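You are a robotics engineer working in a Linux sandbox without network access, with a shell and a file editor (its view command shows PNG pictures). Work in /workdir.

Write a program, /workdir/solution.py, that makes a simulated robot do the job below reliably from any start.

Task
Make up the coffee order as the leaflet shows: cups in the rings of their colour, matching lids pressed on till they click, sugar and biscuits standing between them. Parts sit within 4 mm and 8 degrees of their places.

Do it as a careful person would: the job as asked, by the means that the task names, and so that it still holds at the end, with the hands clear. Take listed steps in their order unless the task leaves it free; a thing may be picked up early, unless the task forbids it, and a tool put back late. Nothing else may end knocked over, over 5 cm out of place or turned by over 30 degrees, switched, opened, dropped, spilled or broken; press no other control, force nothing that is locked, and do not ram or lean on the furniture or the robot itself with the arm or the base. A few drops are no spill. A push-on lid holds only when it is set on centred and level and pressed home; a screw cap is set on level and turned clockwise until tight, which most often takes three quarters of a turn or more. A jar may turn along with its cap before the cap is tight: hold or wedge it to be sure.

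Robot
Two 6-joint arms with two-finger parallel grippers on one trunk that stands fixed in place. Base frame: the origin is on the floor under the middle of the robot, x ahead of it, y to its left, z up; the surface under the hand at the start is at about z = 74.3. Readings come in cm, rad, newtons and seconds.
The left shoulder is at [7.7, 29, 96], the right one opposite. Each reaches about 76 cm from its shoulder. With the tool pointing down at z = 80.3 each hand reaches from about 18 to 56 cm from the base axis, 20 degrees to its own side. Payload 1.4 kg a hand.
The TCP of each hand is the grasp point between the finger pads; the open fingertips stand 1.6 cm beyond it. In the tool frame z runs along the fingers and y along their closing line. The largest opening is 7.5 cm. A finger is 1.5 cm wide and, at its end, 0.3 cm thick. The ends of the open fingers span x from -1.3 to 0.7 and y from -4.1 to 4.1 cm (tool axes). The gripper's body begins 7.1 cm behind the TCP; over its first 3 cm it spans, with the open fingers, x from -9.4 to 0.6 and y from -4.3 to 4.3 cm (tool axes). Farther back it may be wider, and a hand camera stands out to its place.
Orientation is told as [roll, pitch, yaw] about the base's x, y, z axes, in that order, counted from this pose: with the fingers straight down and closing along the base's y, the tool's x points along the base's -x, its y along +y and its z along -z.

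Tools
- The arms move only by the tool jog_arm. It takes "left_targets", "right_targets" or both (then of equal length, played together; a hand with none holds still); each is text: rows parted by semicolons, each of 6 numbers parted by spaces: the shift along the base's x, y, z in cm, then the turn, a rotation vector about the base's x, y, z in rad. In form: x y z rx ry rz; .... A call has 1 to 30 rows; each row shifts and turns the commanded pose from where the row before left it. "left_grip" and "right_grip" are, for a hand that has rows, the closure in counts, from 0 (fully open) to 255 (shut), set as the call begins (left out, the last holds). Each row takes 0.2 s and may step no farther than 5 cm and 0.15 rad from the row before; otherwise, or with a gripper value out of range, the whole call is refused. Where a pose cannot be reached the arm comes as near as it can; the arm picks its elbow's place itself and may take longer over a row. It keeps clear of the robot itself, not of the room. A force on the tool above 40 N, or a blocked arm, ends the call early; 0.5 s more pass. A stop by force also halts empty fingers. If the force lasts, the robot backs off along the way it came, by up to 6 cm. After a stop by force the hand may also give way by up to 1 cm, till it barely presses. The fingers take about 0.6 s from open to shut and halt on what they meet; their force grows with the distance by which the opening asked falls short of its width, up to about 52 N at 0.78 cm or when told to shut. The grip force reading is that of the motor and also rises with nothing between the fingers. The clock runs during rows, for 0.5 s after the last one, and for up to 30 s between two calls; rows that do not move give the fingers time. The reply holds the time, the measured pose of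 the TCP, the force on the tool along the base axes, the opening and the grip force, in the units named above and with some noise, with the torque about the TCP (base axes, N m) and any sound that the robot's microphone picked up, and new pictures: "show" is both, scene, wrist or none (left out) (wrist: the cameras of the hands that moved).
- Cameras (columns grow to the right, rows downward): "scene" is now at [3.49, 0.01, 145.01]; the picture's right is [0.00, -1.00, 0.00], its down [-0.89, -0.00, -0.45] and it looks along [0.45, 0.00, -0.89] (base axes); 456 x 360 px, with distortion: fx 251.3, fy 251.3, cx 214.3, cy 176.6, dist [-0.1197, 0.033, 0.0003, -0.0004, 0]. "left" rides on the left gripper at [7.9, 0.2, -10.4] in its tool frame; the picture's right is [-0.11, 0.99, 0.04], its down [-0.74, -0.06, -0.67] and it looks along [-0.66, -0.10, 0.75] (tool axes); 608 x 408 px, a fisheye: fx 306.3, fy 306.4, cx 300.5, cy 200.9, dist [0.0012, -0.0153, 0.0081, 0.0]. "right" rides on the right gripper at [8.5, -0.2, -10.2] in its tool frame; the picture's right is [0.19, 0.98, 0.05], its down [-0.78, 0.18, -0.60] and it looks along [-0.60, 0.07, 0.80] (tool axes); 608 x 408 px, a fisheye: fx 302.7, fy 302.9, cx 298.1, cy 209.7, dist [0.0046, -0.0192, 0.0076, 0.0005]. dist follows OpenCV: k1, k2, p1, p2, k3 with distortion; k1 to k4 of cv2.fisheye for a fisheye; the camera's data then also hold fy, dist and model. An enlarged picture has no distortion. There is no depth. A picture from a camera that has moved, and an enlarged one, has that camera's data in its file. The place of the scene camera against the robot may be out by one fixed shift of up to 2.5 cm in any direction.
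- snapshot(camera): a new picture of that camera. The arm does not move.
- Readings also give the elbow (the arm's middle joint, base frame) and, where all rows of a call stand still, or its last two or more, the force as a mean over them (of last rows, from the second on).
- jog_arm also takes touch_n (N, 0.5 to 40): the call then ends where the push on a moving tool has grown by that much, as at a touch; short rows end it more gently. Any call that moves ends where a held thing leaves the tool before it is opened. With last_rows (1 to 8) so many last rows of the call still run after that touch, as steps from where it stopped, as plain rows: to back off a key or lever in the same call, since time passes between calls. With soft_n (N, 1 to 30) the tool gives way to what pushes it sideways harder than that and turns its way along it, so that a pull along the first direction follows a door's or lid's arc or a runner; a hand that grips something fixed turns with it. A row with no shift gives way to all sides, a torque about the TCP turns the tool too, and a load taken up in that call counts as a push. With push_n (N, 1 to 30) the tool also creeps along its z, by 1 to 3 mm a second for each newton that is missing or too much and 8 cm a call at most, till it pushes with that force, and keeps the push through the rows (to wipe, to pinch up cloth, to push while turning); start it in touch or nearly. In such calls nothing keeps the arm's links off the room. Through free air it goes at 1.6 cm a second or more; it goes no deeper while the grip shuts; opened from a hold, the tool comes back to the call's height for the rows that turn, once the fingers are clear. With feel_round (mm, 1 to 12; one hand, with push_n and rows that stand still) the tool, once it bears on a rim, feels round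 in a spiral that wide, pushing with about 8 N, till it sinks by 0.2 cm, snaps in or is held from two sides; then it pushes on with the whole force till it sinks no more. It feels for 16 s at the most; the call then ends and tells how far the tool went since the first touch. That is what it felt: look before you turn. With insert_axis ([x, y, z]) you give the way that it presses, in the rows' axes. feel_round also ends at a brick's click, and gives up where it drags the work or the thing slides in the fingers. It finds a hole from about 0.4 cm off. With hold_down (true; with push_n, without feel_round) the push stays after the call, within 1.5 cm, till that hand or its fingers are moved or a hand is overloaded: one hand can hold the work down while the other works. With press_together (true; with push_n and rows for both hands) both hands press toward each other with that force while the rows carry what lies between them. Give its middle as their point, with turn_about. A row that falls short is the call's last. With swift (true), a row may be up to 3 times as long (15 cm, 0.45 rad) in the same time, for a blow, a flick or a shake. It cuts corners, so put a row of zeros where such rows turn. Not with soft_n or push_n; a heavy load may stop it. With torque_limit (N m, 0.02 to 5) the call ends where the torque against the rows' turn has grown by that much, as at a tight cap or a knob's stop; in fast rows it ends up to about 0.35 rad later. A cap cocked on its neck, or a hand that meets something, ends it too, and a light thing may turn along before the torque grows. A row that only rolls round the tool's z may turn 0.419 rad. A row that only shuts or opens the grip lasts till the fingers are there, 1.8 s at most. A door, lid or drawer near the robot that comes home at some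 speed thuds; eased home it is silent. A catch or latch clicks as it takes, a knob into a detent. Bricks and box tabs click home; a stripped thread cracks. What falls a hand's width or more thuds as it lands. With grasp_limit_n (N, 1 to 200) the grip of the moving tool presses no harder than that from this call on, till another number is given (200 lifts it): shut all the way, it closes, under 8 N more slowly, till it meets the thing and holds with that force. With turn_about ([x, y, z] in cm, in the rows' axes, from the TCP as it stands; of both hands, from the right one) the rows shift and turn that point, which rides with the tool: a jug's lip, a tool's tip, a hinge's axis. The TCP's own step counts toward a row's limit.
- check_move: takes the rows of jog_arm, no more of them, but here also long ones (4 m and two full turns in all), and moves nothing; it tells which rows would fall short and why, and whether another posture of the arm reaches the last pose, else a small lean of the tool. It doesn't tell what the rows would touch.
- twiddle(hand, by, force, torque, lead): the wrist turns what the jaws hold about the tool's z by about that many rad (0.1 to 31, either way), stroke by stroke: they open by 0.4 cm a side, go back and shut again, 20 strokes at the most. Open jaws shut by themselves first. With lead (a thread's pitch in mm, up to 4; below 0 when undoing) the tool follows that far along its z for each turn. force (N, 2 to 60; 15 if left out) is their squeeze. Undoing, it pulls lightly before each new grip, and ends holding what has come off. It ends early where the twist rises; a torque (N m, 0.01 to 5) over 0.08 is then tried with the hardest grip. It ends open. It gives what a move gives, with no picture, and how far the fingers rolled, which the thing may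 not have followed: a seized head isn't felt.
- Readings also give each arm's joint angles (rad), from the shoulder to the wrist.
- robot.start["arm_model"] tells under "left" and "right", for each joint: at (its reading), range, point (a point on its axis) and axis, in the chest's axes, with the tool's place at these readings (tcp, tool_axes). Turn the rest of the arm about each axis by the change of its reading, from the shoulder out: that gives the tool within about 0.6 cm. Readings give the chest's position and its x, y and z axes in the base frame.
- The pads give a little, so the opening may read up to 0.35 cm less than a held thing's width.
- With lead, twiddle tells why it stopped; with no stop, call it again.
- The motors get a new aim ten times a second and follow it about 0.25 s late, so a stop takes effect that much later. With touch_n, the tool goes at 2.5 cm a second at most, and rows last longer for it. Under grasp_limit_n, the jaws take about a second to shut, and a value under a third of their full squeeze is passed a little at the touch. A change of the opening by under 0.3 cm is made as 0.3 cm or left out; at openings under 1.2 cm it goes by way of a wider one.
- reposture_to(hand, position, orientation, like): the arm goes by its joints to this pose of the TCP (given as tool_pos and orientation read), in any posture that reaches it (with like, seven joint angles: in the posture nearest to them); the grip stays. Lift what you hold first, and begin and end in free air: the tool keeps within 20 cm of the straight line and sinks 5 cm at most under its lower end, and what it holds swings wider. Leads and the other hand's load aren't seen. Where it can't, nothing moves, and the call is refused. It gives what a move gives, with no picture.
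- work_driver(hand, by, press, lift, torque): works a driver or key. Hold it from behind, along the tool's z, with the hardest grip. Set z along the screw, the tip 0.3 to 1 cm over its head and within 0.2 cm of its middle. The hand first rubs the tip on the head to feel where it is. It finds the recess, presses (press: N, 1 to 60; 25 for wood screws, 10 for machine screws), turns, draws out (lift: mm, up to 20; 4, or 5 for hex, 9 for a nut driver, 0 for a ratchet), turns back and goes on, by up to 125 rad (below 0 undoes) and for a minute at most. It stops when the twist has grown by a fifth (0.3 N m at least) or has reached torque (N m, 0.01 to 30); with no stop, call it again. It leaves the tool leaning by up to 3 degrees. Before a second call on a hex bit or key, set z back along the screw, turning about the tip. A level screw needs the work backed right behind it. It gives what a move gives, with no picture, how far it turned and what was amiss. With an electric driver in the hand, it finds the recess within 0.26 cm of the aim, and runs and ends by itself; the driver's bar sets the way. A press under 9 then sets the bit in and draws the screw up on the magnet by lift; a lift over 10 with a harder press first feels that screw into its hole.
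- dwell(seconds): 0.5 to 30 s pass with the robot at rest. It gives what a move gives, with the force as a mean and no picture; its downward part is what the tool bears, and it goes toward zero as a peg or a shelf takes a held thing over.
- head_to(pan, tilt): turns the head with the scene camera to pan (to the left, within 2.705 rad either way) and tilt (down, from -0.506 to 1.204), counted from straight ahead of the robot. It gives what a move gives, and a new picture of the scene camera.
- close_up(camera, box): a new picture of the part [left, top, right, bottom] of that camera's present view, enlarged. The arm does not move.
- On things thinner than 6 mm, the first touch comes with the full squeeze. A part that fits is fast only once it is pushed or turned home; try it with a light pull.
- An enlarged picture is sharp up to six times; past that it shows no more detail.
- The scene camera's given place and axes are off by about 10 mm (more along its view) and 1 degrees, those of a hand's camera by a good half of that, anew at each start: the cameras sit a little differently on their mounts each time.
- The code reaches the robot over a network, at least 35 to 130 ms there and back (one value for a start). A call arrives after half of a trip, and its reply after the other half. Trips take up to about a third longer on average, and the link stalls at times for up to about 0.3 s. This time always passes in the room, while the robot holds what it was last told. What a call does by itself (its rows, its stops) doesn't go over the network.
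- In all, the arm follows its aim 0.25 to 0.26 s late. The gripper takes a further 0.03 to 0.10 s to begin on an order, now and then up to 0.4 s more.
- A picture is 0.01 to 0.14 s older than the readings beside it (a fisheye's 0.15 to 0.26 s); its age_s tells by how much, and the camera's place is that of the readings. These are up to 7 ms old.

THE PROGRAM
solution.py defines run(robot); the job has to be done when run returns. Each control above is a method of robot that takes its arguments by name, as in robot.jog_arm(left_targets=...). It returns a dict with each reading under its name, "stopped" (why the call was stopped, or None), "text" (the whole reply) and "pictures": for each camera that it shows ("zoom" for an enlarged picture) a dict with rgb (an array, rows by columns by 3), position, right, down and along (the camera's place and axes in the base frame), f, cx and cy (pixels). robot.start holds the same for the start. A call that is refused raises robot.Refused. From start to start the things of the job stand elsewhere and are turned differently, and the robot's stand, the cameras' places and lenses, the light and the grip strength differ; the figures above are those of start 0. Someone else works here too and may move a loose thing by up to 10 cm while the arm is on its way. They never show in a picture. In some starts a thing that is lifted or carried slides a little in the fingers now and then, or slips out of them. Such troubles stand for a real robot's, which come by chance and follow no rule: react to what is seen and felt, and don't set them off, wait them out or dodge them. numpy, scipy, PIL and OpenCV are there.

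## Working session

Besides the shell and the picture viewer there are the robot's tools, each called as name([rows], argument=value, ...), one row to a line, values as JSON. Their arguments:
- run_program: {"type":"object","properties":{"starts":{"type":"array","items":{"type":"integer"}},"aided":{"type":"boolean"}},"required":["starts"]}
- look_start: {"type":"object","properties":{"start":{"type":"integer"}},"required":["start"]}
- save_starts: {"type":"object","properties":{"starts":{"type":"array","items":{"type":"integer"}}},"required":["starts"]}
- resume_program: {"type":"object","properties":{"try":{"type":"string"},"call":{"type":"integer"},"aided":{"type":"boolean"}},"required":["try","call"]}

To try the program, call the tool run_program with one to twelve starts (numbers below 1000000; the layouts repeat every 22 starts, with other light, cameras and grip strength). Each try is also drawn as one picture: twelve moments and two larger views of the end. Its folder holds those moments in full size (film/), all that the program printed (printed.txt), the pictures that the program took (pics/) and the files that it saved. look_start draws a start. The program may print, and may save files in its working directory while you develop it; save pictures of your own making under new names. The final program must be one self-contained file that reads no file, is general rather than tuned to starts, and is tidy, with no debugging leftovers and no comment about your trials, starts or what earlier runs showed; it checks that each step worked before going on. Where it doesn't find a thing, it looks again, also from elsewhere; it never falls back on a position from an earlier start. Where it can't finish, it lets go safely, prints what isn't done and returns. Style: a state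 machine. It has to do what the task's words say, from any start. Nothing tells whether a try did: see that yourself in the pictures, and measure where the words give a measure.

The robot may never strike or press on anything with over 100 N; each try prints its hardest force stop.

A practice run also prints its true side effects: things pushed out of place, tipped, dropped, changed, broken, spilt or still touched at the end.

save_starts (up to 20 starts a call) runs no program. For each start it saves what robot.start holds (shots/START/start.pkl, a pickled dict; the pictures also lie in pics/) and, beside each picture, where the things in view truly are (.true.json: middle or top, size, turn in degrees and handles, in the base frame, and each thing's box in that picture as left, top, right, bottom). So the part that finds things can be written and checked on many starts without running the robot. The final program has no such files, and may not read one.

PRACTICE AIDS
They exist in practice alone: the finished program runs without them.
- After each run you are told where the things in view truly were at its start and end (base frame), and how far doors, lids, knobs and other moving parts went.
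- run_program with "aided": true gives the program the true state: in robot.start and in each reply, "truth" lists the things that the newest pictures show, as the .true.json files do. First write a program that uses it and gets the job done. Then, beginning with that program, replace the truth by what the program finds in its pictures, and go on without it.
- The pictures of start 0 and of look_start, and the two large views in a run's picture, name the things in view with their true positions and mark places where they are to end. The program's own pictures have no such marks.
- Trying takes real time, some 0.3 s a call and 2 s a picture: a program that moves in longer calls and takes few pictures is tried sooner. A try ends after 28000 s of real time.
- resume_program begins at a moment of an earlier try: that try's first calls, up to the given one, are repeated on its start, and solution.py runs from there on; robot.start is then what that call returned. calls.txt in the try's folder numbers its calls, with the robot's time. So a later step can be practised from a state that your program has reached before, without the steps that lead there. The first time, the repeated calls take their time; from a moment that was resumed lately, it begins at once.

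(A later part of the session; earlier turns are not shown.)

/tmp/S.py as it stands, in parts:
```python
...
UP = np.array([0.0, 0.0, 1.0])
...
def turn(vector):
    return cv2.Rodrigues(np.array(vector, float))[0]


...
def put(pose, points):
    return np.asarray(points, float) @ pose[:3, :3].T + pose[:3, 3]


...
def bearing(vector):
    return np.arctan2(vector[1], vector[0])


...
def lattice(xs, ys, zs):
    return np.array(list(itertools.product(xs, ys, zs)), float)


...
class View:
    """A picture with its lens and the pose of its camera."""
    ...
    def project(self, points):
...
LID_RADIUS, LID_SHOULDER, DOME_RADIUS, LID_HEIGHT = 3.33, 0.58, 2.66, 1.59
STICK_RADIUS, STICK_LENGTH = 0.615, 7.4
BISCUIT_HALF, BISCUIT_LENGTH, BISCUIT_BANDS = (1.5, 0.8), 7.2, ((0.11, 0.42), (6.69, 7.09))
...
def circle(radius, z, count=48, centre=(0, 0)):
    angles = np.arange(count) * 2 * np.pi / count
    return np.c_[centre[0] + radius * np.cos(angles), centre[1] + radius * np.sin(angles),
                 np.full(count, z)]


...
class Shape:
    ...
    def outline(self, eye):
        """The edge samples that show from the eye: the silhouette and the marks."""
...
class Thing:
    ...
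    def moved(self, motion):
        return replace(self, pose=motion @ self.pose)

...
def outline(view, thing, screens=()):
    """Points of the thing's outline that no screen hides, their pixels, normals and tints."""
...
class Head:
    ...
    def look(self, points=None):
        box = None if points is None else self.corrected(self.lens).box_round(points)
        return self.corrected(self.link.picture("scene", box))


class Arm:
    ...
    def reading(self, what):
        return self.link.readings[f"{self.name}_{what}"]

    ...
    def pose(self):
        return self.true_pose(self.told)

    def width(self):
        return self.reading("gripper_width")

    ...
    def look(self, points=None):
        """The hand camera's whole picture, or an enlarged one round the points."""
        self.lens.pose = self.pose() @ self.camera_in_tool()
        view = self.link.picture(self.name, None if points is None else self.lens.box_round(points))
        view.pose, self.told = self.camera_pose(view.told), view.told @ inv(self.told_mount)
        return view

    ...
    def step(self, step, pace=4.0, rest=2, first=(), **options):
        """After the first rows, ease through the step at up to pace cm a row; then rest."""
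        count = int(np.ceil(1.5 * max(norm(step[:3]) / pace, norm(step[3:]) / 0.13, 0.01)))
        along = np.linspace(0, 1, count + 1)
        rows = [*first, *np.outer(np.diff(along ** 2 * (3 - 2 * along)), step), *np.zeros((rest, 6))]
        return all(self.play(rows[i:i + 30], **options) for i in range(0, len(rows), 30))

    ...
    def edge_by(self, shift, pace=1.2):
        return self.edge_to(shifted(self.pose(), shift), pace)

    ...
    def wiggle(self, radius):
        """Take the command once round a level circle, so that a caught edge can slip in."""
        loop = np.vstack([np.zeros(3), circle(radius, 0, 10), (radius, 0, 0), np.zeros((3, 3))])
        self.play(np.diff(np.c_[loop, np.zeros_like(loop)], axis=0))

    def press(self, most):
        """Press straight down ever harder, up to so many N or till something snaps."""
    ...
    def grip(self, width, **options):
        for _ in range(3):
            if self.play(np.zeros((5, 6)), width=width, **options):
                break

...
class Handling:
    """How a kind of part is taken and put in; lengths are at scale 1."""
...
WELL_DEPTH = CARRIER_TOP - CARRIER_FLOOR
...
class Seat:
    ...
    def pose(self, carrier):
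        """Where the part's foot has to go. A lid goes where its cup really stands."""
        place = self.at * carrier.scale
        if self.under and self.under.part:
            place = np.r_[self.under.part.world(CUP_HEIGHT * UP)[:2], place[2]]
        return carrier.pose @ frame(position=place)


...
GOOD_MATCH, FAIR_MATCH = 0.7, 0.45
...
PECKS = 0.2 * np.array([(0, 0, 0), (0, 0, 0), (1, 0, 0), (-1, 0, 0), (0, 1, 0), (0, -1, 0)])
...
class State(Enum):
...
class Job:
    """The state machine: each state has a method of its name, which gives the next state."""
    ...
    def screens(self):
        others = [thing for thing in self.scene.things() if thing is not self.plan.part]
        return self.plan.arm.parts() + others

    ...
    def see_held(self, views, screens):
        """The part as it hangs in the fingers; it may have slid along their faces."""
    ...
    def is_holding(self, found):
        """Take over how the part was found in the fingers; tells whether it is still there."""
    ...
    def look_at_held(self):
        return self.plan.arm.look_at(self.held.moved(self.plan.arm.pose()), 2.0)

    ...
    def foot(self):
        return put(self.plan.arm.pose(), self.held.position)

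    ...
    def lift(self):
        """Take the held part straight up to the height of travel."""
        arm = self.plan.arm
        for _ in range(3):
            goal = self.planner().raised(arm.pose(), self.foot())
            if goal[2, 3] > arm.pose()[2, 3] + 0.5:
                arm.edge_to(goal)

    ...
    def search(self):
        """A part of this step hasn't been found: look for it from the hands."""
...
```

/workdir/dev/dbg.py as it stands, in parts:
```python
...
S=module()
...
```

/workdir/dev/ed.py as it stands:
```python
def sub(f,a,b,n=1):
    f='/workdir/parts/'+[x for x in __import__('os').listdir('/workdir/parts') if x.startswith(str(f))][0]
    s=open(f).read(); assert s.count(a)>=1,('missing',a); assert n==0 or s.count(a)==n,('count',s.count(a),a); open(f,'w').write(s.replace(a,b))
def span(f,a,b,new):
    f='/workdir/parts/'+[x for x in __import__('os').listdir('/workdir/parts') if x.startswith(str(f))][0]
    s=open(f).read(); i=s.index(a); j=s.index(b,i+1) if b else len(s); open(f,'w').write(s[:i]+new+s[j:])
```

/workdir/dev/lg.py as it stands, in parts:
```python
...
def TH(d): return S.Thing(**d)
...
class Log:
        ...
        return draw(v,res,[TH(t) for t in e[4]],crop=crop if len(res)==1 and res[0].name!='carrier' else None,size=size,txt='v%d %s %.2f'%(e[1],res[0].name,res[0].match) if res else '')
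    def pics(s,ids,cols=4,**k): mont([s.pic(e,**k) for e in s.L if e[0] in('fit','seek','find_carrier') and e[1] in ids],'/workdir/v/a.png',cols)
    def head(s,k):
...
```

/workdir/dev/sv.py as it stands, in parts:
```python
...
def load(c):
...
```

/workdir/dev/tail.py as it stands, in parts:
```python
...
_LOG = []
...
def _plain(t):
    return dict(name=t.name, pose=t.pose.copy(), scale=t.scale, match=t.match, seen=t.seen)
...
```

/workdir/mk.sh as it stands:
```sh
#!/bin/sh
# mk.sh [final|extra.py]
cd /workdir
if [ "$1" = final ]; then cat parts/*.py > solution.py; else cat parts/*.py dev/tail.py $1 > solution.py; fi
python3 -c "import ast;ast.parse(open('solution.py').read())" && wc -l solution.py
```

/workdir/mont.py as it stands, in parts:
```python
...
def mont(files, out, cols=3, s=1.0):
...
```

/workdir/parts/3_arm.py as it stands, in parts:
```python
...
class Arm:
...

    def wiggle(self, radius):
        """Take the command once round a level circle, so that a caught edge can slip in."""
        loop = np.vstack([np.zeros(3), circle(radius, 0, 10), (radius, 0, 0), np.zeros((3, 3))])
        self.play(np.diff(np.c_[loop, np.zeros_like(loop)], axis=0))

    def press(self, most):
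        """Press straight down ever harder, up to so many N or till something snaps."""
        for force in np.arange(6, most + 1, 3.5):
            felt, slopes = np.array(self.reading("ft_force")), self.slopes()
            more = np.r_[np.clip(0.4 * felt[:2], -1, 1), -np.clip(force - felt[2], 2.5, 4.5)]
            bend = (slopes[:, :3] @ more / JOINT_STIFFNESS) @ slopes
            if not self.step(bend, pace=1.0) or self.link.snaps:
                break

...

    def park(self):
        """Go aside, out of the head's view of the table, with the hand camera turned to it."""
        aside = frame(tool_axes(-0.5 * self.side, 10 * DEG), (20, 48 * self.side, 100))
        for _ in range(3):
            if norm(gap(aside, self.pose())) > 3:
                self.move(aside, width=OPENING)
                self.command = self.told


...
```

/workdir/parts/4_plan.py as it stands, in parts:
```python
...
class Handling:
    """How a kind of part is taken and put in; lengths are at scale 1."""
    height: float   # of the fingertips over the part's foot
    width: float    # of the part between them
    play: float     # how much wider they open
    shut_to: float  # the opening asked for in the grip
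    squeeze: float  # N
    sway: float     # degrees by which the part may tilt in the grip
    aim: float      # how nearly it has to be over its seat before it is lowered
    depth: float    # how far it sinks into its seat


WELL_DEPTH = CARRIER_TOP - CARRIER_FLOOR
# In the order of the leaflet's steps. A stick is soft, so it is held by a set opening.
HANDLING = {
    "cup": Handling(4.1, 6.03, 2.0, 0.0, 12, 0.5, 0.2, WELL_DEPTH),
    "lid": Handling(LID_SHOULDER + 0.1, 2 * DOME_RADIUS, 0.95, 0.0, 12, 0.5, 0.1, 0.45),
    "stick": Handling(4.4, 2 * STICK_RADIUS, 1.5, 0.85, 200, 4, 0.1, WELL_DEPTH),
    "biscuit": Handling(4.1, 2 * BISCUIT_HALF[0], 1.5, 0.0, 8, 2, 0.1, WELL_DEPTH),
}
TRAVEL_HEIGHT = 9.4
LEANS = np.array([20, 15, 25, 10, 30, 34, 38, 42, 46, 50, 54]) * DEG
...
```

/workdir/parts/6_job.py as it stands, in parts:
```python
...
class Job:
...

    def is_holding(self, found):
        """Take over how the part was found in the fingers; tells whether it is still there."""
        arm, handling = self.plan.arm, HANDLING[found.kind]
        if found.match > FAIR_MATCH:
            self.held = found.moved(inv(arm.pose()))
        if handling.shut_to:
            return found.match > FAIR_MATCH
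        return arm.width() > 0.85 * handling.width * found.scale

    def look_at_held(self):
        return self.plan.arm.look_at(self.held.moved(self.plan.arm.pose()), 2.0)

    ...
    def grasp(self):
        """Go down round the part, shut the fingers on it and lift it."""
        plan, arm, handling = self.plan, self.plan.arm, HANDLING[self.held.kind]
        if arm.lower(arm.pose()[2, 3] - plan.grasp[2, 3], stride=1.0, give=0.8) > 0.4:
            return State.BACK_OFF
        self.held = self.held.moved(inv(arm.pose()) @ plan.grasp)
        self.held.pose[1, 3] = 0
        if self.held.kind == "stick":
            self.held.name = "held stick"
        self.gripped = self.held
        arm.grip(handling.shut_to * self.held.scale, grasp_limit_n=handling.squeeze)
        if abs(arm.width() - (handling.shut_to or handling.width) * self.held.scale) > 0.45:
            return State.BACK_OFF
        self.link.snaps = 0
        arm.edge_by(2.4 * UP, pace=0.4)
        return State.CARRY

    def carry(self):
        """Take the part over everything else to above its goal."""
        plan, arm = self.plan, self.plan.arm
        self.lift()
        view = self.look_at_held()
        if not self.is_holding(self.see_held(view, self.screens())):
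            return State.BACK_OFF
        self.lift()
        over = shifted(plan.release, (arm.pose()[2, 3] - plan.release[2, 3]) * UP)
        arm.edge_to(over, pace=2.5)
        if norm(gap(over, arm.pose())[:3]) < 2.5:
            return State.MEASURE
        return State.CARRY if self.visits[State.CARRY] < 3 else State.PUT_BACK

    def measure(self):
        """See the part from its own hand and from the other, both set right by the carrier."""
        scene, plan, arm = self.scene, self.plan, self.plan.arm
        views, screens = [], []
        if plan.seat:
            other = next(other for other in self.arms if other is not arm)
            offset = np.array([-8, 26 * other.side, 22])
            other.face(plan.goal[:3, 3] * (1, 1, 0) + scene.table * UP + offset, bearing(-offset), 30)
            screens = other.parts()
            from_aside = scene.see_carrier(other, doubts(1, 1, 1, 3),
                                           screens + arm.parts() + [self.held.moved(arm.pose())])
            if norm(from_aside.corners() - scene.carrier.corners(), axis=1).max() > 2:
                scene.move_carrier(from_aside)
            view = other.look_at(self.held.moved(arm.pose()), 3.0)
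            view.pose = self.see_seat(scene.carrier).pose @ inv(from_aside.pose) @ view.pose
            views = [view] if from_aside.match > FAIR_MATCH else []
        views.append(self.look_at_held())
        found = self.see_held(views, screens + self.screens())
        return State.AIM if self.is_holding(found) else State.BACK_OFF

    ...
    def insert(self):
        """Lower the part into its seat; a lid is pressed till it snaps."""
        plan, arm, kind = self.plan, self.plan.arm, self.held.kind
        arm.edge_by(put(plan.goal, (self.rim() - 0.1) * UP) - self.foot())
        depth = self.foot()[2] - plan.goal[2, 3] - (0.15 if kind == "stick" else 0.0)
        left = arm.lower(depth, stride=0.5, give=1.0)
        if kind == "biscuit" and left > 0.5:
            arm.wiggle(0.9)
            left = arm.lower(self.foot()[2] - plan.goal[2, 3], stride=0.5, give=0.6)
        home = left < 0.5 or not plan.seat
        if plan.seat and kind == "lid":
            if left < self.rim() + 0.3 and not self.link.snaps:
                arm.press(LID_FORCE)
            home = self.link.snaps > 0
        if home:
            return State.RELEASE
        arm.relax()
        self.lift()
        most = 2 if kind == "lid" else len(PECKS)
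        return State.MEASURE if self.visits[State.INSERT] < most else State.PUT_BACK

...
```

```bash
cd /workdir; ls runs | cut -c1-3 | uniq -c | tr '\n' ' '; echo; grep -n "stick" parts_run9/*.py | head -20; for r in 005 006 007 008 009 010 011; do d=$(ls -d runs/${r}_* | head -1); echo $d; grep -n '"stick":' $d/solution.py | head -2; done; head -c 600 runs/013_start52/calls.txt
```

```text
      6 006       3 007       1 008       8 009       6 010       2 011       6 012       8 013 
parts_run9/1_base.py:1:"""Make up the coffee order: cups, lids, sugar sticks and biscuits go into the carrier.
parts_run9/2_shapes.py:128:def stick_shape(round_up_to):
parts_run9/2_shapes.py:129:    """A sugar stick. The fingers flatten it, so a held one is round only at its foot."""
parts_run9/2_shapes.py:173:    "sugar stick": stick_shape(STICK_LENGTH), "pinched stick": stick_shape(3.4),
parts_run9/4_plan.py:19:    "stick": Handling(4.4, 2 * STICK_RADIUS, 1.5, 0.6, 8, WELL_DEPTH),
parts_run9/4_plan.py:58:        seats.append(Seat("sugar stick", np.array([0, side * HOLE_AT, CARRIER_FLOOR])))
parts_run9/5_job.py:116:        found = fit(view, part, doubts(0.3, 0.08, 0.5 if part.kind == "stick" else 3, yaw), self.screens())
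parts_run9/5_job.py:188:        for name in ("biscuit", "sugar stick") if caddies else ():
parts_run9/5_job.py:242:        if self.held.kind == "stick":
parts_run9/5_job.py:243:            self.held.name = "pinched stick"

runs/006_start2
runs/007_start2
769:    "stick": Handling(STICK_LENGTH - 1.6, 2 * STICK_RADIUS, 6),
runs/008_start4
769:    "stick": Handling(STICK_LENGTH - 1.6, 2 * STICK_RADIUS, 6),
runs/009_start0
845:    "stick": Handling(4.4, 2 * STICK_RADIUS, 1.5, 0.6, 8, WELL_DEPTH),
1253:        if self.held.kind == "stick":
runs/010_start0
845:    "stick": Handling(4.4, 2 * STICK_RADIUS, 1.5, 0.6, 8, WELL_DEPTH),
1253:        if self.held.kind == "stick":
runs/011_start2
845:    "stick": Handling(4.4, 2 * STICK_RADIUS, 1.5, 0.6, 8, WELL_DEPTH),
1253:        if self.held.kind == "stick":
1 3.6 s jog_arm
2 5.9 s jog_arm
3 7.0 s head_to
4 8.0 s close_up
5 11.8 s jog_arm
6 11.8 s close_up
7 12.1 s snapshot
8 15.0 s jog_arm
9 15.1 s snapshot
10 17.6 s jog_arm
11 17.7 s snapshot
12 20.3 s jog_arm
13 20.4 s snapshot
14 22.8 s jog_arm
15 22.8 s snapshot
16 27.4 s jog_arm
17 27.4 s snapshot
18 30.8 s jog_arm
19 30.8 s snapshot
20 35.4 s jog_arm
21 39.8 s jog_arm
22 39.8 s close_up
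23 40.1 s snapshot
24 43.8 s jog_arm
25 43.8 s snapshot
26 47.0 s jog_arm
27 47.0 s snapshot
28 50.2 s jog_arm
29 50.3 s snapshot
30 53.2 s jog_arm
31 53.3 s snapshot
32 58.2 s jog_arm
33 58.2 s snapshot
34 ls: cannot access 'runs/005_*': No such file or directory
grep: /solution.py: No such file or directory
```

```bash
cd /workdir/dev; export OMP_NUM_THREADS=1; cat > t38.py <<'E'
import pickle,glob,numpy as np,sys
for run in (6,7,8,9,10,11):
  for d in sorted(glob.glob('/workdir/runs/%03d_start*'%run)):
    try: L=pickle.load(open(d+'/log.pkl','rb'))
    except Exception as x: print(d,'no log',type(x)); continue
    L=L[0] if isinstance(L,tuple) else L
    C=[e for e in L if e[0]=='call' and 'left_tool_pos' in e[4] and e[4].get('truth')]
    for i,e in enumerate(C):
        for h in('left','right'):
            if e[3].get(h+'_grip',0)>200:
                r=e[4]; T=[t for t in r['truth'] if t['name']=='sugar stick']
                if not T or min(np.linalg.norm(np.array(r[h+'_tool_pos'][:2])-t['centre'][:2]) for t in T)>3 or r[h+'_gripper_width']>2: continue
                out=[];z=None
                for f in C[i:i+6]:
                    r=f[4]; T=[t for t in r['truth'] if t['name']=='sugar stick']
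                    if not T: continue
                    t=min(T,key=lambda t:np.linalg.norm(np.array(r[h+'_tool_pos'][:2])-t['centre'][:2])); dz=t['centre'][2]-r[h+'_tool_pos'][2]
                    z=dz if z is None else z
                    out.append('%s%.2f/%.1f/%.1f'%('*' if r['stopped'] else '',r[h+'_gripper_width'],r[h+'_grip_force'],dz-z))
                print(d[14:],h[0],e[3][h+'_grip'],e[3].get('grasp_limit_n'),' '.join(out))
E
python3 t38.py
```

```text
007_start2 l 255 6 0.14/26.2/0.0 0.14/26.1/-0.1 7.51/0.1/-7.9 7.51/0.1/-18.0 2.89/0.0/-7.8 2.89/0.0/-2.7
007_start4 l 255 6 0.35/19.7/0.0 0.35/19.6/-0.1 7.48/0.2/-12.8 7.48/0.0/-22.9 7.48/0.1/-22.9 7.48/0.1/-22.9
007_start4 r 255 6 0.54/6.9/0.0 0.54/7.1/-0.1 0.54/7.2/-0.1 0.54/6.6/-0.2 0.54/6.8/-0.1 0.54/6.5/-0.1
007_start8 l 255 6 0.40/20.1/0.0 0.40/20.4/-0.1 7.50/0.2/-8.8 7.50/0.1/-19.9 3.19/0.0/-9.1 3.19/0.1/-4.0
007_start8 l 255 6 0.49/8.9/0.0 0.63/2.8/-0.0 0.61/2.4/-0.1 0.61/2.8/-0.2 0.61/2.8/-0.2 0.61/2.4/-0.2
007_start8 r 255 6 0.21/21.8/0.0 0.21/22.1/-0.2 7.46/0.0/-9.5 7.46/0.0/-20.3 7.46/0.1/-20.3 7.46/0.0/-20.3
009_start0 l 234 8 *0.63/5.2/0.0 0.63/5.5/-0.1 0.63/5.0/-0.2 0.63/5.1/0.3 0.63/5.5/0.4 0.63/5.1/0.4
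009_start0 r 234 8 *0.69/0.6/0.0 0.65/1.0/-0.4 0.65/1.2/-0.3 0.65/1.7/-0.3 0.65/1.4/-0.3 0.65/1.7/-0.3
009_start1 l 236 8 *0.61/2.4/0.0 0.61/2.5/-0.0 0.61/2.8/-0.0 0.61/2.7/-0.0 0.61/2.7/-0.0 0.61/2.9/-0.0
009_start1 r 236 8 *0.63/4.7/0.0 0.63/4.0/0.0 0.63/4.5/-0.3 0.63/4.3/-0.2 0.63/4.4/-0.2 0.63/4.1/-0.2
009_start2 l 236 8 *0.24/32.2/0.0 0.57/3.4/-0.0 0.57/4.3/0.0 0.57/3.7/0.2 0.57/4.1/0.2 0.57/3.6/0.2
009_start2 r 236 8 *0.54/2.9/0.0 0.54/3.1/-0.1 0.54/2.9/-0.3 0.54/2.8/-0.3 0.54/2.6/-0.4 0.54/2.7/-0.2
009_start3 r 236 8 *0.26/31.6/0.0 0.56/2.6/-0.3 0.56/2.9/-0.1 0.56/2.6/0.1 0.56/2.2/-0.0 0.56/2.7/-0.1
009_start3 l 236 8 *0.54/2.4/0.0 0.54/2.1/-0.1 0.54/2.7/-0.0 0.54/2.1/0.1 0.54/2.4/0.1 0.54/2.4/0.2
009_start5 r 236 8 *0.24/32.5/0.0 0.56/2.6/-0.1 0.56/2.6/-0.3 0.56/2.3/-0.4 0.56/2.2/-0.3 0.56/2.9/-0.4
009_start5 l 236 8 *0.54/2.9/0.0 0.54/3.3/-0.0 0.54/2.8/0.1 0.54/3.2/0.4 0.54/3.4/0.5 0.54/3.2/0.5
009_start7 r 235 8 *0.70/1.7/0.0 0.61/5.4/-0.1 0.61/5.9/-0.2 0.61/6.0/-0.2 0.61/6.2/-0.2 0.61/5.5/-0.2
009_start7 l 235 8 *0.63/1.9/0.0 0.63/1.3/-0.1 0.63/1.4/-0.1 0.63/1.7/0.1 0.63/1.7/-5.6 0.63/1.6/-3.7
009_start8 l 233 8 0.69/4.8/0.0 0.69/4.8/-0.1 0.68/4.3/-0.2 0.68/4.3/-0.2 0.68/4.4/-0.2 0.68/4.7/-0.1
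009_start8 r 233 8 0.65/5.4/0.0 0.65/5.0/-0.4 0.65/4.9/-0.4 0.65/5.2/-0.3 0.65/4.3/-1.0 0.65/4.5/-1.0
009_start9 l 235 8 *0.66/3.9/0.0 0.66/4.0/-0.2 0.66/4.2/-0.2 0.66/4.2/-0.2 0.66/3.8/0.7 0.66/3.8/0.8
009_start9 r 235 8 0.59/2.8/0.0 0.59/3.6/0.0 0.59/2.8/-0.1 0.59/2.9/-0.0 0.59/3.3/-0.3 0.59/3.2/-0.2
010_start0 l 219 200 1.09/1.5/0.0 1.09/1.4/0.0 1.09/1.0/-0.2 1.09/1.8/-0.2 1.09/0.9/-0.2 1.09/1.4/-0.2
010_start0 r 255 1 1.18/1.1/0.0 1.18/0.7/0.0 1.18/1.0/-0.1 1.15/0.7/-0.0 1.15/0.9/0.0 1.15/0.5/-0.0
010_start1 l 224 200 0.89/2.6/0.0 0.89/1.7/0.0 0.89/2.0/-0.0 0.89/2.5/-0.1 0.89/2.7/-0.1 0.89/2.6/-0.1
010_start1 r 255 2 0.78/3.1/0.0 0.78/2.5/0.0 0.76/2.8/-0.1 0.76/2.6/-0.8 0.76/2.9/-0.9 0.76/3.0/-0.9
010_start2 l 228 200 0.73/0.0/0.0 0.73/0.0/0.0 0.73/0.1/-0.1 0.73/0.1/-0.1 0.73/0.0/-0.0 0.73/0.0/0.0
010_start2 r 255 3 0.57/4.9/0.0 0.57/4.4/0.0 0.57/4.3/0.1 0.57/4.8/-0.2 0.57/4.7/-0.1 0.57/4.1/-0.2
010_start3 r 255 1 0.70/3.5/0.0 0.70/3.2/0.0 0.70/2.9/-0.2 0.70/2.9/-0.1 0.70/2.6/0.0 0.70/2.8/-0.0
010_start3 l 221 200 1.02/0.2/0.0 1.02/0.5/0.0 1.02/0.2/-0.1 1.02/0.7/-0.1 1.02/1.0/-0.0 1.02/0.4/-0.1
010_start4 l 255 2 0.89/2.3/0.0 0.89/1.9/0.0 0.89/1.6/-0.1 0.89/1.7/-0.2 0.89/1.8/-0.3 0.89/2.3/-0.2
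010_start4 r 223 200 0.89/1.6/0.0 0.89/0.8/0.0 0.89/1.5/-0.0 0.89/0.9/-0.2 0.89/0.9/-0.2 0.89/1.1/-0.2
010_start5 r 255 3 0.56/4.3/0.0 0.56/4.8/0.0 0.56/4.4/-0.1 0.56/4.8/-0.4 0.56/4.5/-0.4 0.56/5.1/-0.4
010_start5 l 228 200 0.82/2.4/0.0 0.82/2.8/0.0 0.82/2.1/-0.1 *0.82/2.1/0.0 0.82/1.6/0.1 0.82/2.2/0.1
```

```bash
cd /workdir/dev; export OMP_NUM_THREADS=1; cat ins.py | head -40; python3 ins.py stick 13:44 13:45 13:46 13:47 13:48 13:49 13:51 13:52 | cut -c1-260; cat > t39.py <<'E'
from lg import *
import sys
run=sys.argv[1]; kind=sys.argv[2]; ims=[]
for d in sorted(glob.glob('/workdir/runs/%03d_start*'%int(run))):
    s=d.split('start')[-1]; g=Log(run+':'+s)
    for e in g.L:
        if e[0]=='foot' and kind in e[3]['name']:
            v=S.View(g.V[e[1]][1]); v.pose=e[2]; t=TH(e[3]); I=np.clip(v.rgb,0,255).astype(np.uint8)[...,::-1].copy()
            for u in S.outline(v,t)[1]: cv2.circle(I,tuple(int(x) for x in u),2,(0,255,0),-1)
            for u in v.project(S.put(e[4],S.circle(.7,2.6,20)*t.scale)): cv2.circle(I,tuple(int(x) for x in u),2,(255,0,255),-1)
            I=cv2.resize(I,(300,int(300*I.shape[0]/I.shape[1])),interpolation=cv2.INTER_AREA)[::-1,::-1].copy(); cv2.putText(I,s,(2,14),0,.5,(0,255,255)); ims.append(I)
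mont(ims,'/workdir/v/a.png',5)
E
python3 t39.py 13 stick
```

```text
from lg import *
import sys
kind=sys.argv[1]
for r in sys.argv[2:]:
  g=Log(r)
  for k in range(len(g.items)-1):
    I=g.item(k); p=I[0][3]; nm=p['part']['name']; h=p['arm']
    if kind not in nm: continue
    st=None; o=''; yaw0=S.yaw_of(I[0][4]['pose'])
    for e in I:
        if e[0]=='state':
            st=e[2]
            if o: print(o); o=''
        elif e[0]=='call' and st=='insert' and h+'_tool_pos' in e[4]:
            T=e[4]['truth']; P=np.array(e[4][h+'_tool_pos']); c=[t for t in T if 'carrier' in t['name']]; t=[t for t in T if NM.get(t['name'])==nm]
            if not c or not t: continue
            c=c[0]; t=min(t,key=lambda t:S.norm(P-t['centre'])); s=c['size'][0]/24.4; y=yaw0+S.wrapped(np.radians(c['yaw'])-yaw0,np.pi)
            l=(np.array(t['centre'])-c['centre'])@S.turn([0,0,y])-p['seat']*s*[1,1,0]; l[2]-=(1.5+(3.6 if kind=='biscuit' else 3.7))*s
            if not o: o='%s #%d hd%+.0f yaw%+.0f tilt %s'%(r,k,np.degrees(S.wrapped(S.bearing(p['release'][:3,2])-y)),S.wrapped(t.get('yaw',c['yaw'])-c['yaw'],180),t.get('tilt')); n=0
            n+=1
            if n<5: o+=' %s F%.0f'%(f1(l),e[4][h+'_ft_force'][2])
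13:44 #0 hd-29 yaw+0 tilt None [0.0 -0.1 -0.1] F0 [0.0 -0.1 -0.6] F1 [0.0 -0.1 -1.1] F1 [0.0 -0.1 -1.5] F-0
13:44 #1 hd+58 yaw+0 tilt None [0.0 -0.0 -0.0] F0 [0.0 -0.0 -0.5] F1 [0.0 -0.1 -1.0] F1 [0.1 -0.0 -1.6] F1
13:45 #0 hd+69 yaw+0 tilt None [0.1 0.1 0.1] F0 [0.1 0.1 -0.3] F1 [0.1 0.2 -0.6] F0 [0.1 0.3 -0.9] F1
13:45 #1 hd+141 yaw+0 tilt None [0.1 -0.0 -0.1] F-1 [0.1 0.1 -0.6] F1 [-0.0 0.1 -1.1] F0 [0.1 0.1 -1.6] F1
13:46 #1 hd-125 yaw+0 tilt None [-0.1 -0.1 -0.0] F1 [-0.0 -0.0 -0.2] F2 [-0.0 -0.0 -0.4] F1 [-0.0 0.1 -0.6] F1
13:46 #2 hd-57 yaw+0 tilt None [0.1 -0.2 -0.1] F0 [0.1 -0.2 -0.3] F0 [0.0 0.0 -1.0] F0 [0.0 0.0 -1.4] F1
13:47 #0 hd+135 yaw+0 tilt None [0.1 -0.0 0.0] F0 [0.1 -0.0 -0.5] F0 [0.1 -0.0 -1.1] F0 [0.1 -0.0 -1.6] F0
13:47 #1 hd-167 yaw+0 tilt None [0.0 -0.0 -0.1] F0 [0.0 0.1 -0.6] F0 [0.0 0.1 -1.1] F0 [0.0 0.1 -1.6] F0
13:48 #0 hd+162 yaw+0 tilt None [0.1 0.0 -0.2] F0 [0.1 0.0 -0.7] F0 [0.1 0.0 -1.2] F1 [0.0 0.0 -1.6] F-1
13:48 #1 hd+69 yaw+0 tilt None [-0.1 -0.1 -0.4] F0 [-0.0 -0.0 -0.8] F0 [-0.0 -0.0 -1.3] F0 [-0.0 -0.0 -1.6] F0
13:49 #0 hd-47 yaw+0 tilt None [-0.1 0.0 -0.0] F0 [-0.1 0.0 -0.4] F-0 [-0.1 0.0 -1.0] F0 [-0.1 0.0 -1.5] F-0
13:51 #0 hd+132 yaw+0 tilt None [0.0 0.1 -0.1] F-0 [0.0 0.1 -0.6] F0 [0.0 0.1 -1.1] F0 [0.0 0.1 -1.6] F-0
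13:51 #1 hd-129 yaw+0 tilt None [0.0 0.2 -0.1] F0 [-0.0 -0.0 -0.4] F0 [-0.1 -0.2 -0.7] F1 [-0.2 -0.3 -1.0] F2
13:52 #0 hd+60 yaw+0 tilt None [-2.3 1.3 0.0] F1 [-2.3 1.3 0.0] F1 [-2.3 1.3 0.0] F-0 [-2.3 1.3 0.0] F0
13:52 #1 hd+143 yaw+0 tilt None [0.1 -0.0 0.0] F-1 [0.1 -0.0 -0.6] F0 [0.1 -0.0 -1.1] F-0 [0.1 -0.0 -1.5] F0
```

View /workdir/v/a.png

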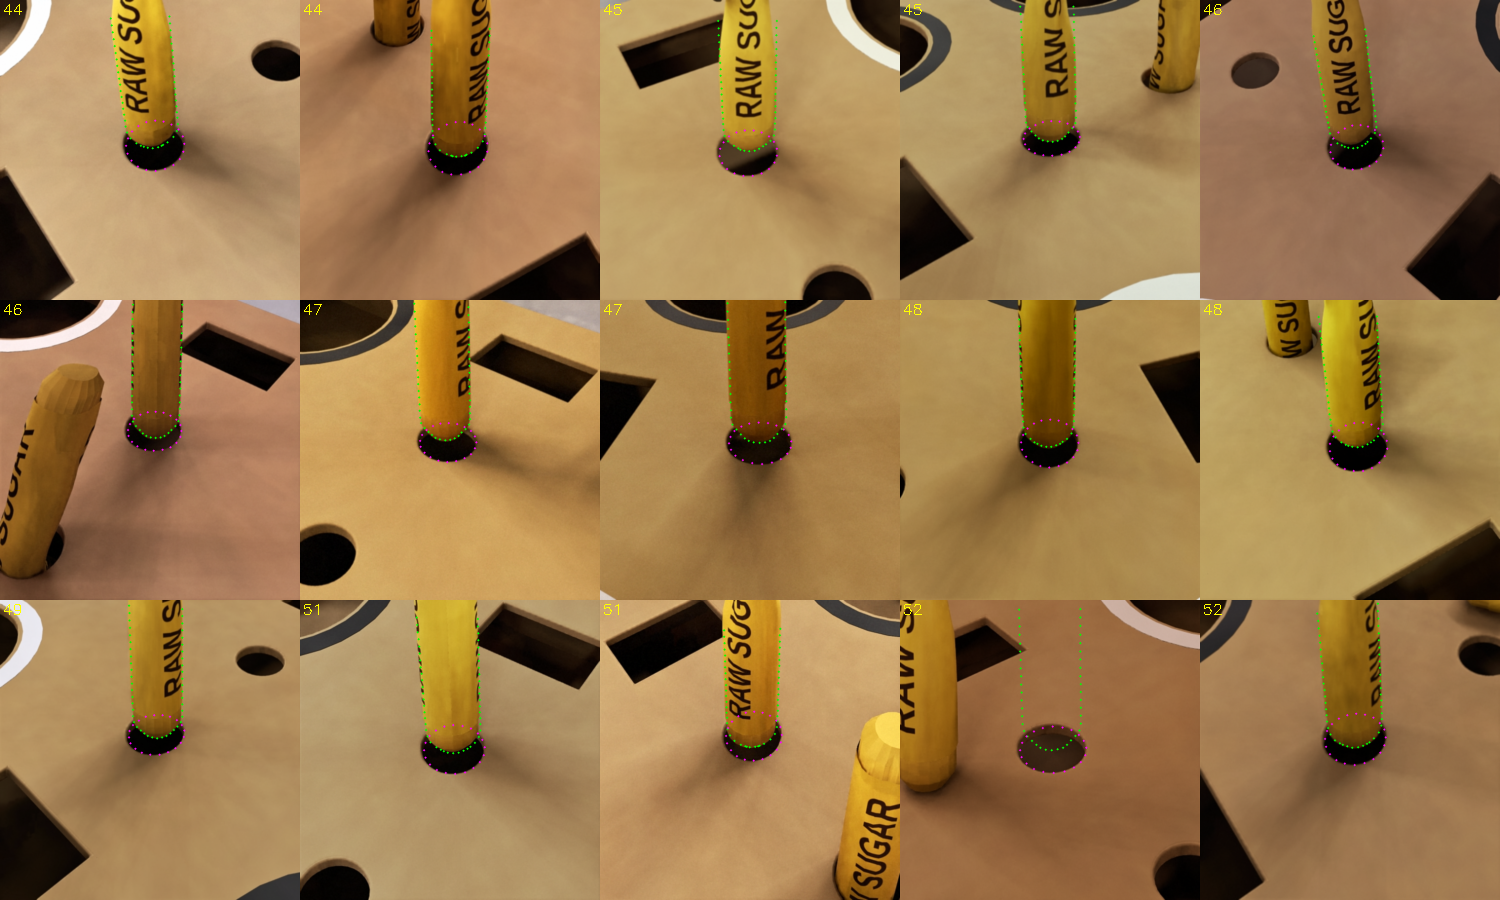

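```bash
cd /workdir/dev; export OMP_NUM_THREADS=1; python3 -c "
from lg import *
for s in (46,51,45):
  g=Log('13:%d'%s)
  T=[e[4]['truth'] for e in g.L if e[0]=='call' and e[4].get('truth')][-1]
  for t in T:
    if 'stick' in t['name'] or 'carrier' in t['name'] or s==45 and 'bisc' in t['name']: print(s,{k:v for k,v in t.items() if k not in('box','boxes')})
"
```

```text
46 {'name': 'cup carrier', 'centre': [41.7, 6.3, 74.6], 'size': [22.6, 16.7, 2.8], 'yaw': 90.0, 'tilt': 0, 'foot_top_z': [73.2, 76.0]}
46 {'name': 'sugar stick', 'centre': [40.0, 6.0, 76.8], 'corners': [[39.6, 6.9, 75.7], [39.1, 6.0, 75.7], [40.4, 5.0, 79.6], [40.9, 6.3, 74.1]], 'top_z': 80.0}
46 {'name': 'sugar stick', 'centre': [43.7, 6.3, 77.0], 'corners': [[43.9, 6.8, 73.6], [43.0, 6.2, 79.3], [43.4, 5.7, 73.6], [44.3, 6.3, 73.6]], 'top_z': 80.5}
51 {'name': 'cup carrier', 'centre': [33.4, 4.7, 75.2], 'size': [24.4, 18.0, 3.0], 'yaw': -177.0, 'tilt': 0, 'foot_top_z': [73.6, 76.7]}
51 {'name': 'sugar stick', 'centre': [33.4, 2.6, 77.8], 'corners': [[33.3, 3.3, 74.1], [32.8, 2.9, 75.2], [33.5, 1.8, 80.4], [34.0, 2.3, 79.4]], 'top_z': 81.5}
51 {'name': 'sugar stick', 'centre': [33.4, 6.7, 77.5], 'corners': [[33.5, 7.5, 76.9], [32.2, 6.6, 74.3], [32.7, 5.7, 74.5], [34.1, 7.0, 79.9]], 'top_z': 80.9}
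45 {'name': 'cup carrier', 'centre': [46.8, 9.0, 74.6], 'size': [23.1, 17.0, 2.8], 'yaw': -96.0, 'tilt': 0, 'foot_top_z': [73.1, 76.0]}
45 {'name': 'wrapped biscuit', 'centre': [52.7, 8.4, 76.9], 'size': [2.8, 1.5, 6.8], 'yaw': 85.0, 'tilt': 0, 'foot_top_z': [73.5, 80.3]}
45 {'name': 'sugar stick', 'centre': [49.0, 8.7, 76.9], 'corners': [[48.8, 9.3, 74.7], [48.3, 8.2, 73.8], [49.2, 8.1, 80.3], [49.6, 8.9, 80.2]], 'top_z': 80.3}
45 {'name': 'wrapped biscuit', 'centre': [40.9, 9.6, 76.9], 'size': [2.8, 1.5, 6.8], 'yaw': 85.0, 'tilt': 0, 'foot_top_z': [73.5, 80.3]}
45 {'name': 'sugar stick', 'centre': [44.9, 9.3, 77.0], 'corners': [[44.5, 9.8, 73.6], [44.2, 9.3, 73.6], [45.2, 8.8, 74.7], [45.5, 9.3, 80.4]], 'top_z': 80.5}
```

```bash
cd /workdir/dev; export OMP_NUM_THREADS=1; cat ed.py; cat > e1.py <<'E'
from ed import *
span(3,'    def wiggle(self','    def press(self','''    def wiggle(self, radii, depth=0.0):
        """Sink by the depth in a dying spiral, so that a rim can't hold a part by friction.

        The radii count away from the shoulder and across.
        """
        along = np.linspace(0, 1, 25)
        size = np.interp(along, (0, 0.08, 0.7, 1), (0, 1, 0.9, 0))[:, None] * radii
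        path = np.c_[size * np.c_[np.cos(8 * np.pi * along), np.sin(8 * np.pi * along)], -depth * along]
        path = path @ turn(bearing(self.told[:3, 3] - self.shoulder) * UP).T
        self.step(np.zeros(6), first=np.diff(np.c_[path, np.zeros_like(path)], axis=0))

''')
sub(3,'''    def park(self):
        """Go aside''','''    def pinch(self, width, force):
        """Shut by small steps on a soft thing of this width, till it bears the force."""
        for opening in [width + 0.3, *np.arange(width - 0.2, 0.62, -0.09)]:
            self.grip(opening, grasp_limit_n=200)
            if self.reading("grip_force") > force:
                break

    def park(self):
        """Go aside''')
sub(4,"    shut_to: float  # the opening asked for in the grip\n","")
span(4,"# In the order of the leaflet's steps.","TRAVEL_HEIGHT =",'''# In the order of the leaflet's steps.
HANDLING = {
    "cup": Handling(4.1, 6.03, 2.0, 12, 0.5, 0.2, WELL_DEPTH),
    "lid": Handling(LID_SHOULDER + 0.1, 2 * DOME_RADIUS, 0.95, 12, 0.5, 0.1, 0.45),
    "stick": Handling(5.0, 2 * STICK_RADIUS, 1.5, 1.7, 4, 0.1, WELL_DEPTH),
    "biscuit": Handling(4.1, 2 * BISCUIT_HALF[0], 1.5, 8, 2, 0.1, WELL_DEPTH),
}
''')
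span(6,'        if self.held.kind == "stick":\n            self.held.name','        self.link.snaps = 0','''        if self.held.kind == "stick":
            self.held.name = "held stick"
            arm.pinch(handling.width * self.held.scale, handling.squeeze)
        else:
            arm.grip(0, grasp_limit_n=handling.squeeze)
        self.gripped = self.held
        if not self.grip_feels_right():
            return State.BACK_OFF
''')
span(6,'    def is_holding(self','    def look_at_held','''    def grip_feels_right(self):
        arm, part = self.plan.arm, self.plan.part
        if part.kind == "stick":
            return arm.reading("grip_force") > 0.5
        return abs(arm.width() - HANDLING[part.kind].width * part.scale) < 0.45

    def if_held(self, found, state):
        """Take over how the part was found in the fingers; gives the state if it's still held."""
        arm, feels_right = self.plan.arm, self.grip_feels_right()
        if found.match > (FAIR_MATCH if feels_right else GOOD_MATCH) and arm.width() > 0.4:
            self.held = found.moved(inv(arm.pose()))
        elif not feels_right and arm.width() < 1.2:
            return State.BACK_OFF
        elif not feels_right and self.plan.seat:
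            return State.PUT_BACK
        return state

''')
sub(6,'''        view = self.look_at_held()
        if not self.is_holding(self.see_held(view, self.screens())):
            return State.BACK_OFF
        self.lift()
''','''''')
sub(6,'''        arm.edge_by(2.4 * UP, pace=0.4)
        return State.CARRY
''','''        arm.edge_by(2.4 * UP, pace=0.4)
        self.lift()
        return self.if_held(self.see_held(self.look_at_held(), self.screens()), State.CARRY)
''')
sub(6,'''        found = self.see_held(views, screens + self.screens())
        return State.AIM if self.is_holding(found) else State.BACK_OFF''','''        return self.if_held(self.see_held(views, screens + self.screens()), State.AIM)''')
sub(6,'''        depth = self.foot()[2] - plan.goal[2, 3] - (0.15 if kind == "stick" else 0.0)
''','''        if kind == "stick":
            arm.wiggle(WIG, depth=0.7)
        depth = self.foot()[2] - plan.goal[2, 3] - (0.15 if kind == "stick" else 0.0)
''')
sub(6,"arm.wiggle(0.9)","arm.wiggle((0.8, 0.8))")
E
python3 e1.py; cat > x3.py <<'E'

import re
_K = int(re.search(r"start(\d+)", os.getcwd()).group(1))
_ch = Job.choose
def _choose(self):
    global WIG
    self.setbacks.update({n: 99 for n in ("black cup", "white cup", "biscuit")})
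    if self.setbacks["sugar stick"] > 2: self.setbacks["sugar stick"] = 99
    n = 2 * _K + sum(s.kind == "stick" and bool(s.part) for s in self.scene.seats)
    WIG = [(0, .45), (.3, .45), (0, .65)][n % 3]
    PECKS[0] = .17 * np.array([(1, 0, 0), (0, 1, 0), (-1, 0, 0), (0, -1, 0)][n % 4])
    _LOG.append(("var", *WIG, n % 4))
    return _ch(self)
Job.choose = _choose
_in = Job.insert
def _insert(self):
    v = self.plan.arm.look(self.foot() + 2.2 * lattice((-1, 1), (-1, 1), (-.5, .7))); _LOG.append(("foot", v.n, v.pose.copy(), _plain(self.held.moved(self.plan.arm.pose())), self.plan.goal.copy()))
    return _in(self)
Job.insert = _insert
E
cd ..; ./mk.sh dev/x3.py
```

```text
def sub(f,a,b,n=1):
    f='/workdir/parts/'+[x for x in __import__('os').listdir('/workdir/parts') if x.startswith(str(f))][0]
    s=open(f).read(); assert s.count(a)>=1,('missing',a); assert n==0 or s.count(a)==n,('count',s.count(a),a); open(f,'w').write(s.replace(a,b))
def span(f,a,b,new):
    f='/workdir/parts/'+[x for x in __import__('os').listdir('/workdir/parts') if x.startswith(str(f))][0]
    s=open(f).read(); i=s.index(a); j=s.index(b,i+1) if b else len(s); open(f,'w').write(s[:i]+new+s[j:])
1634 solution.py
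```

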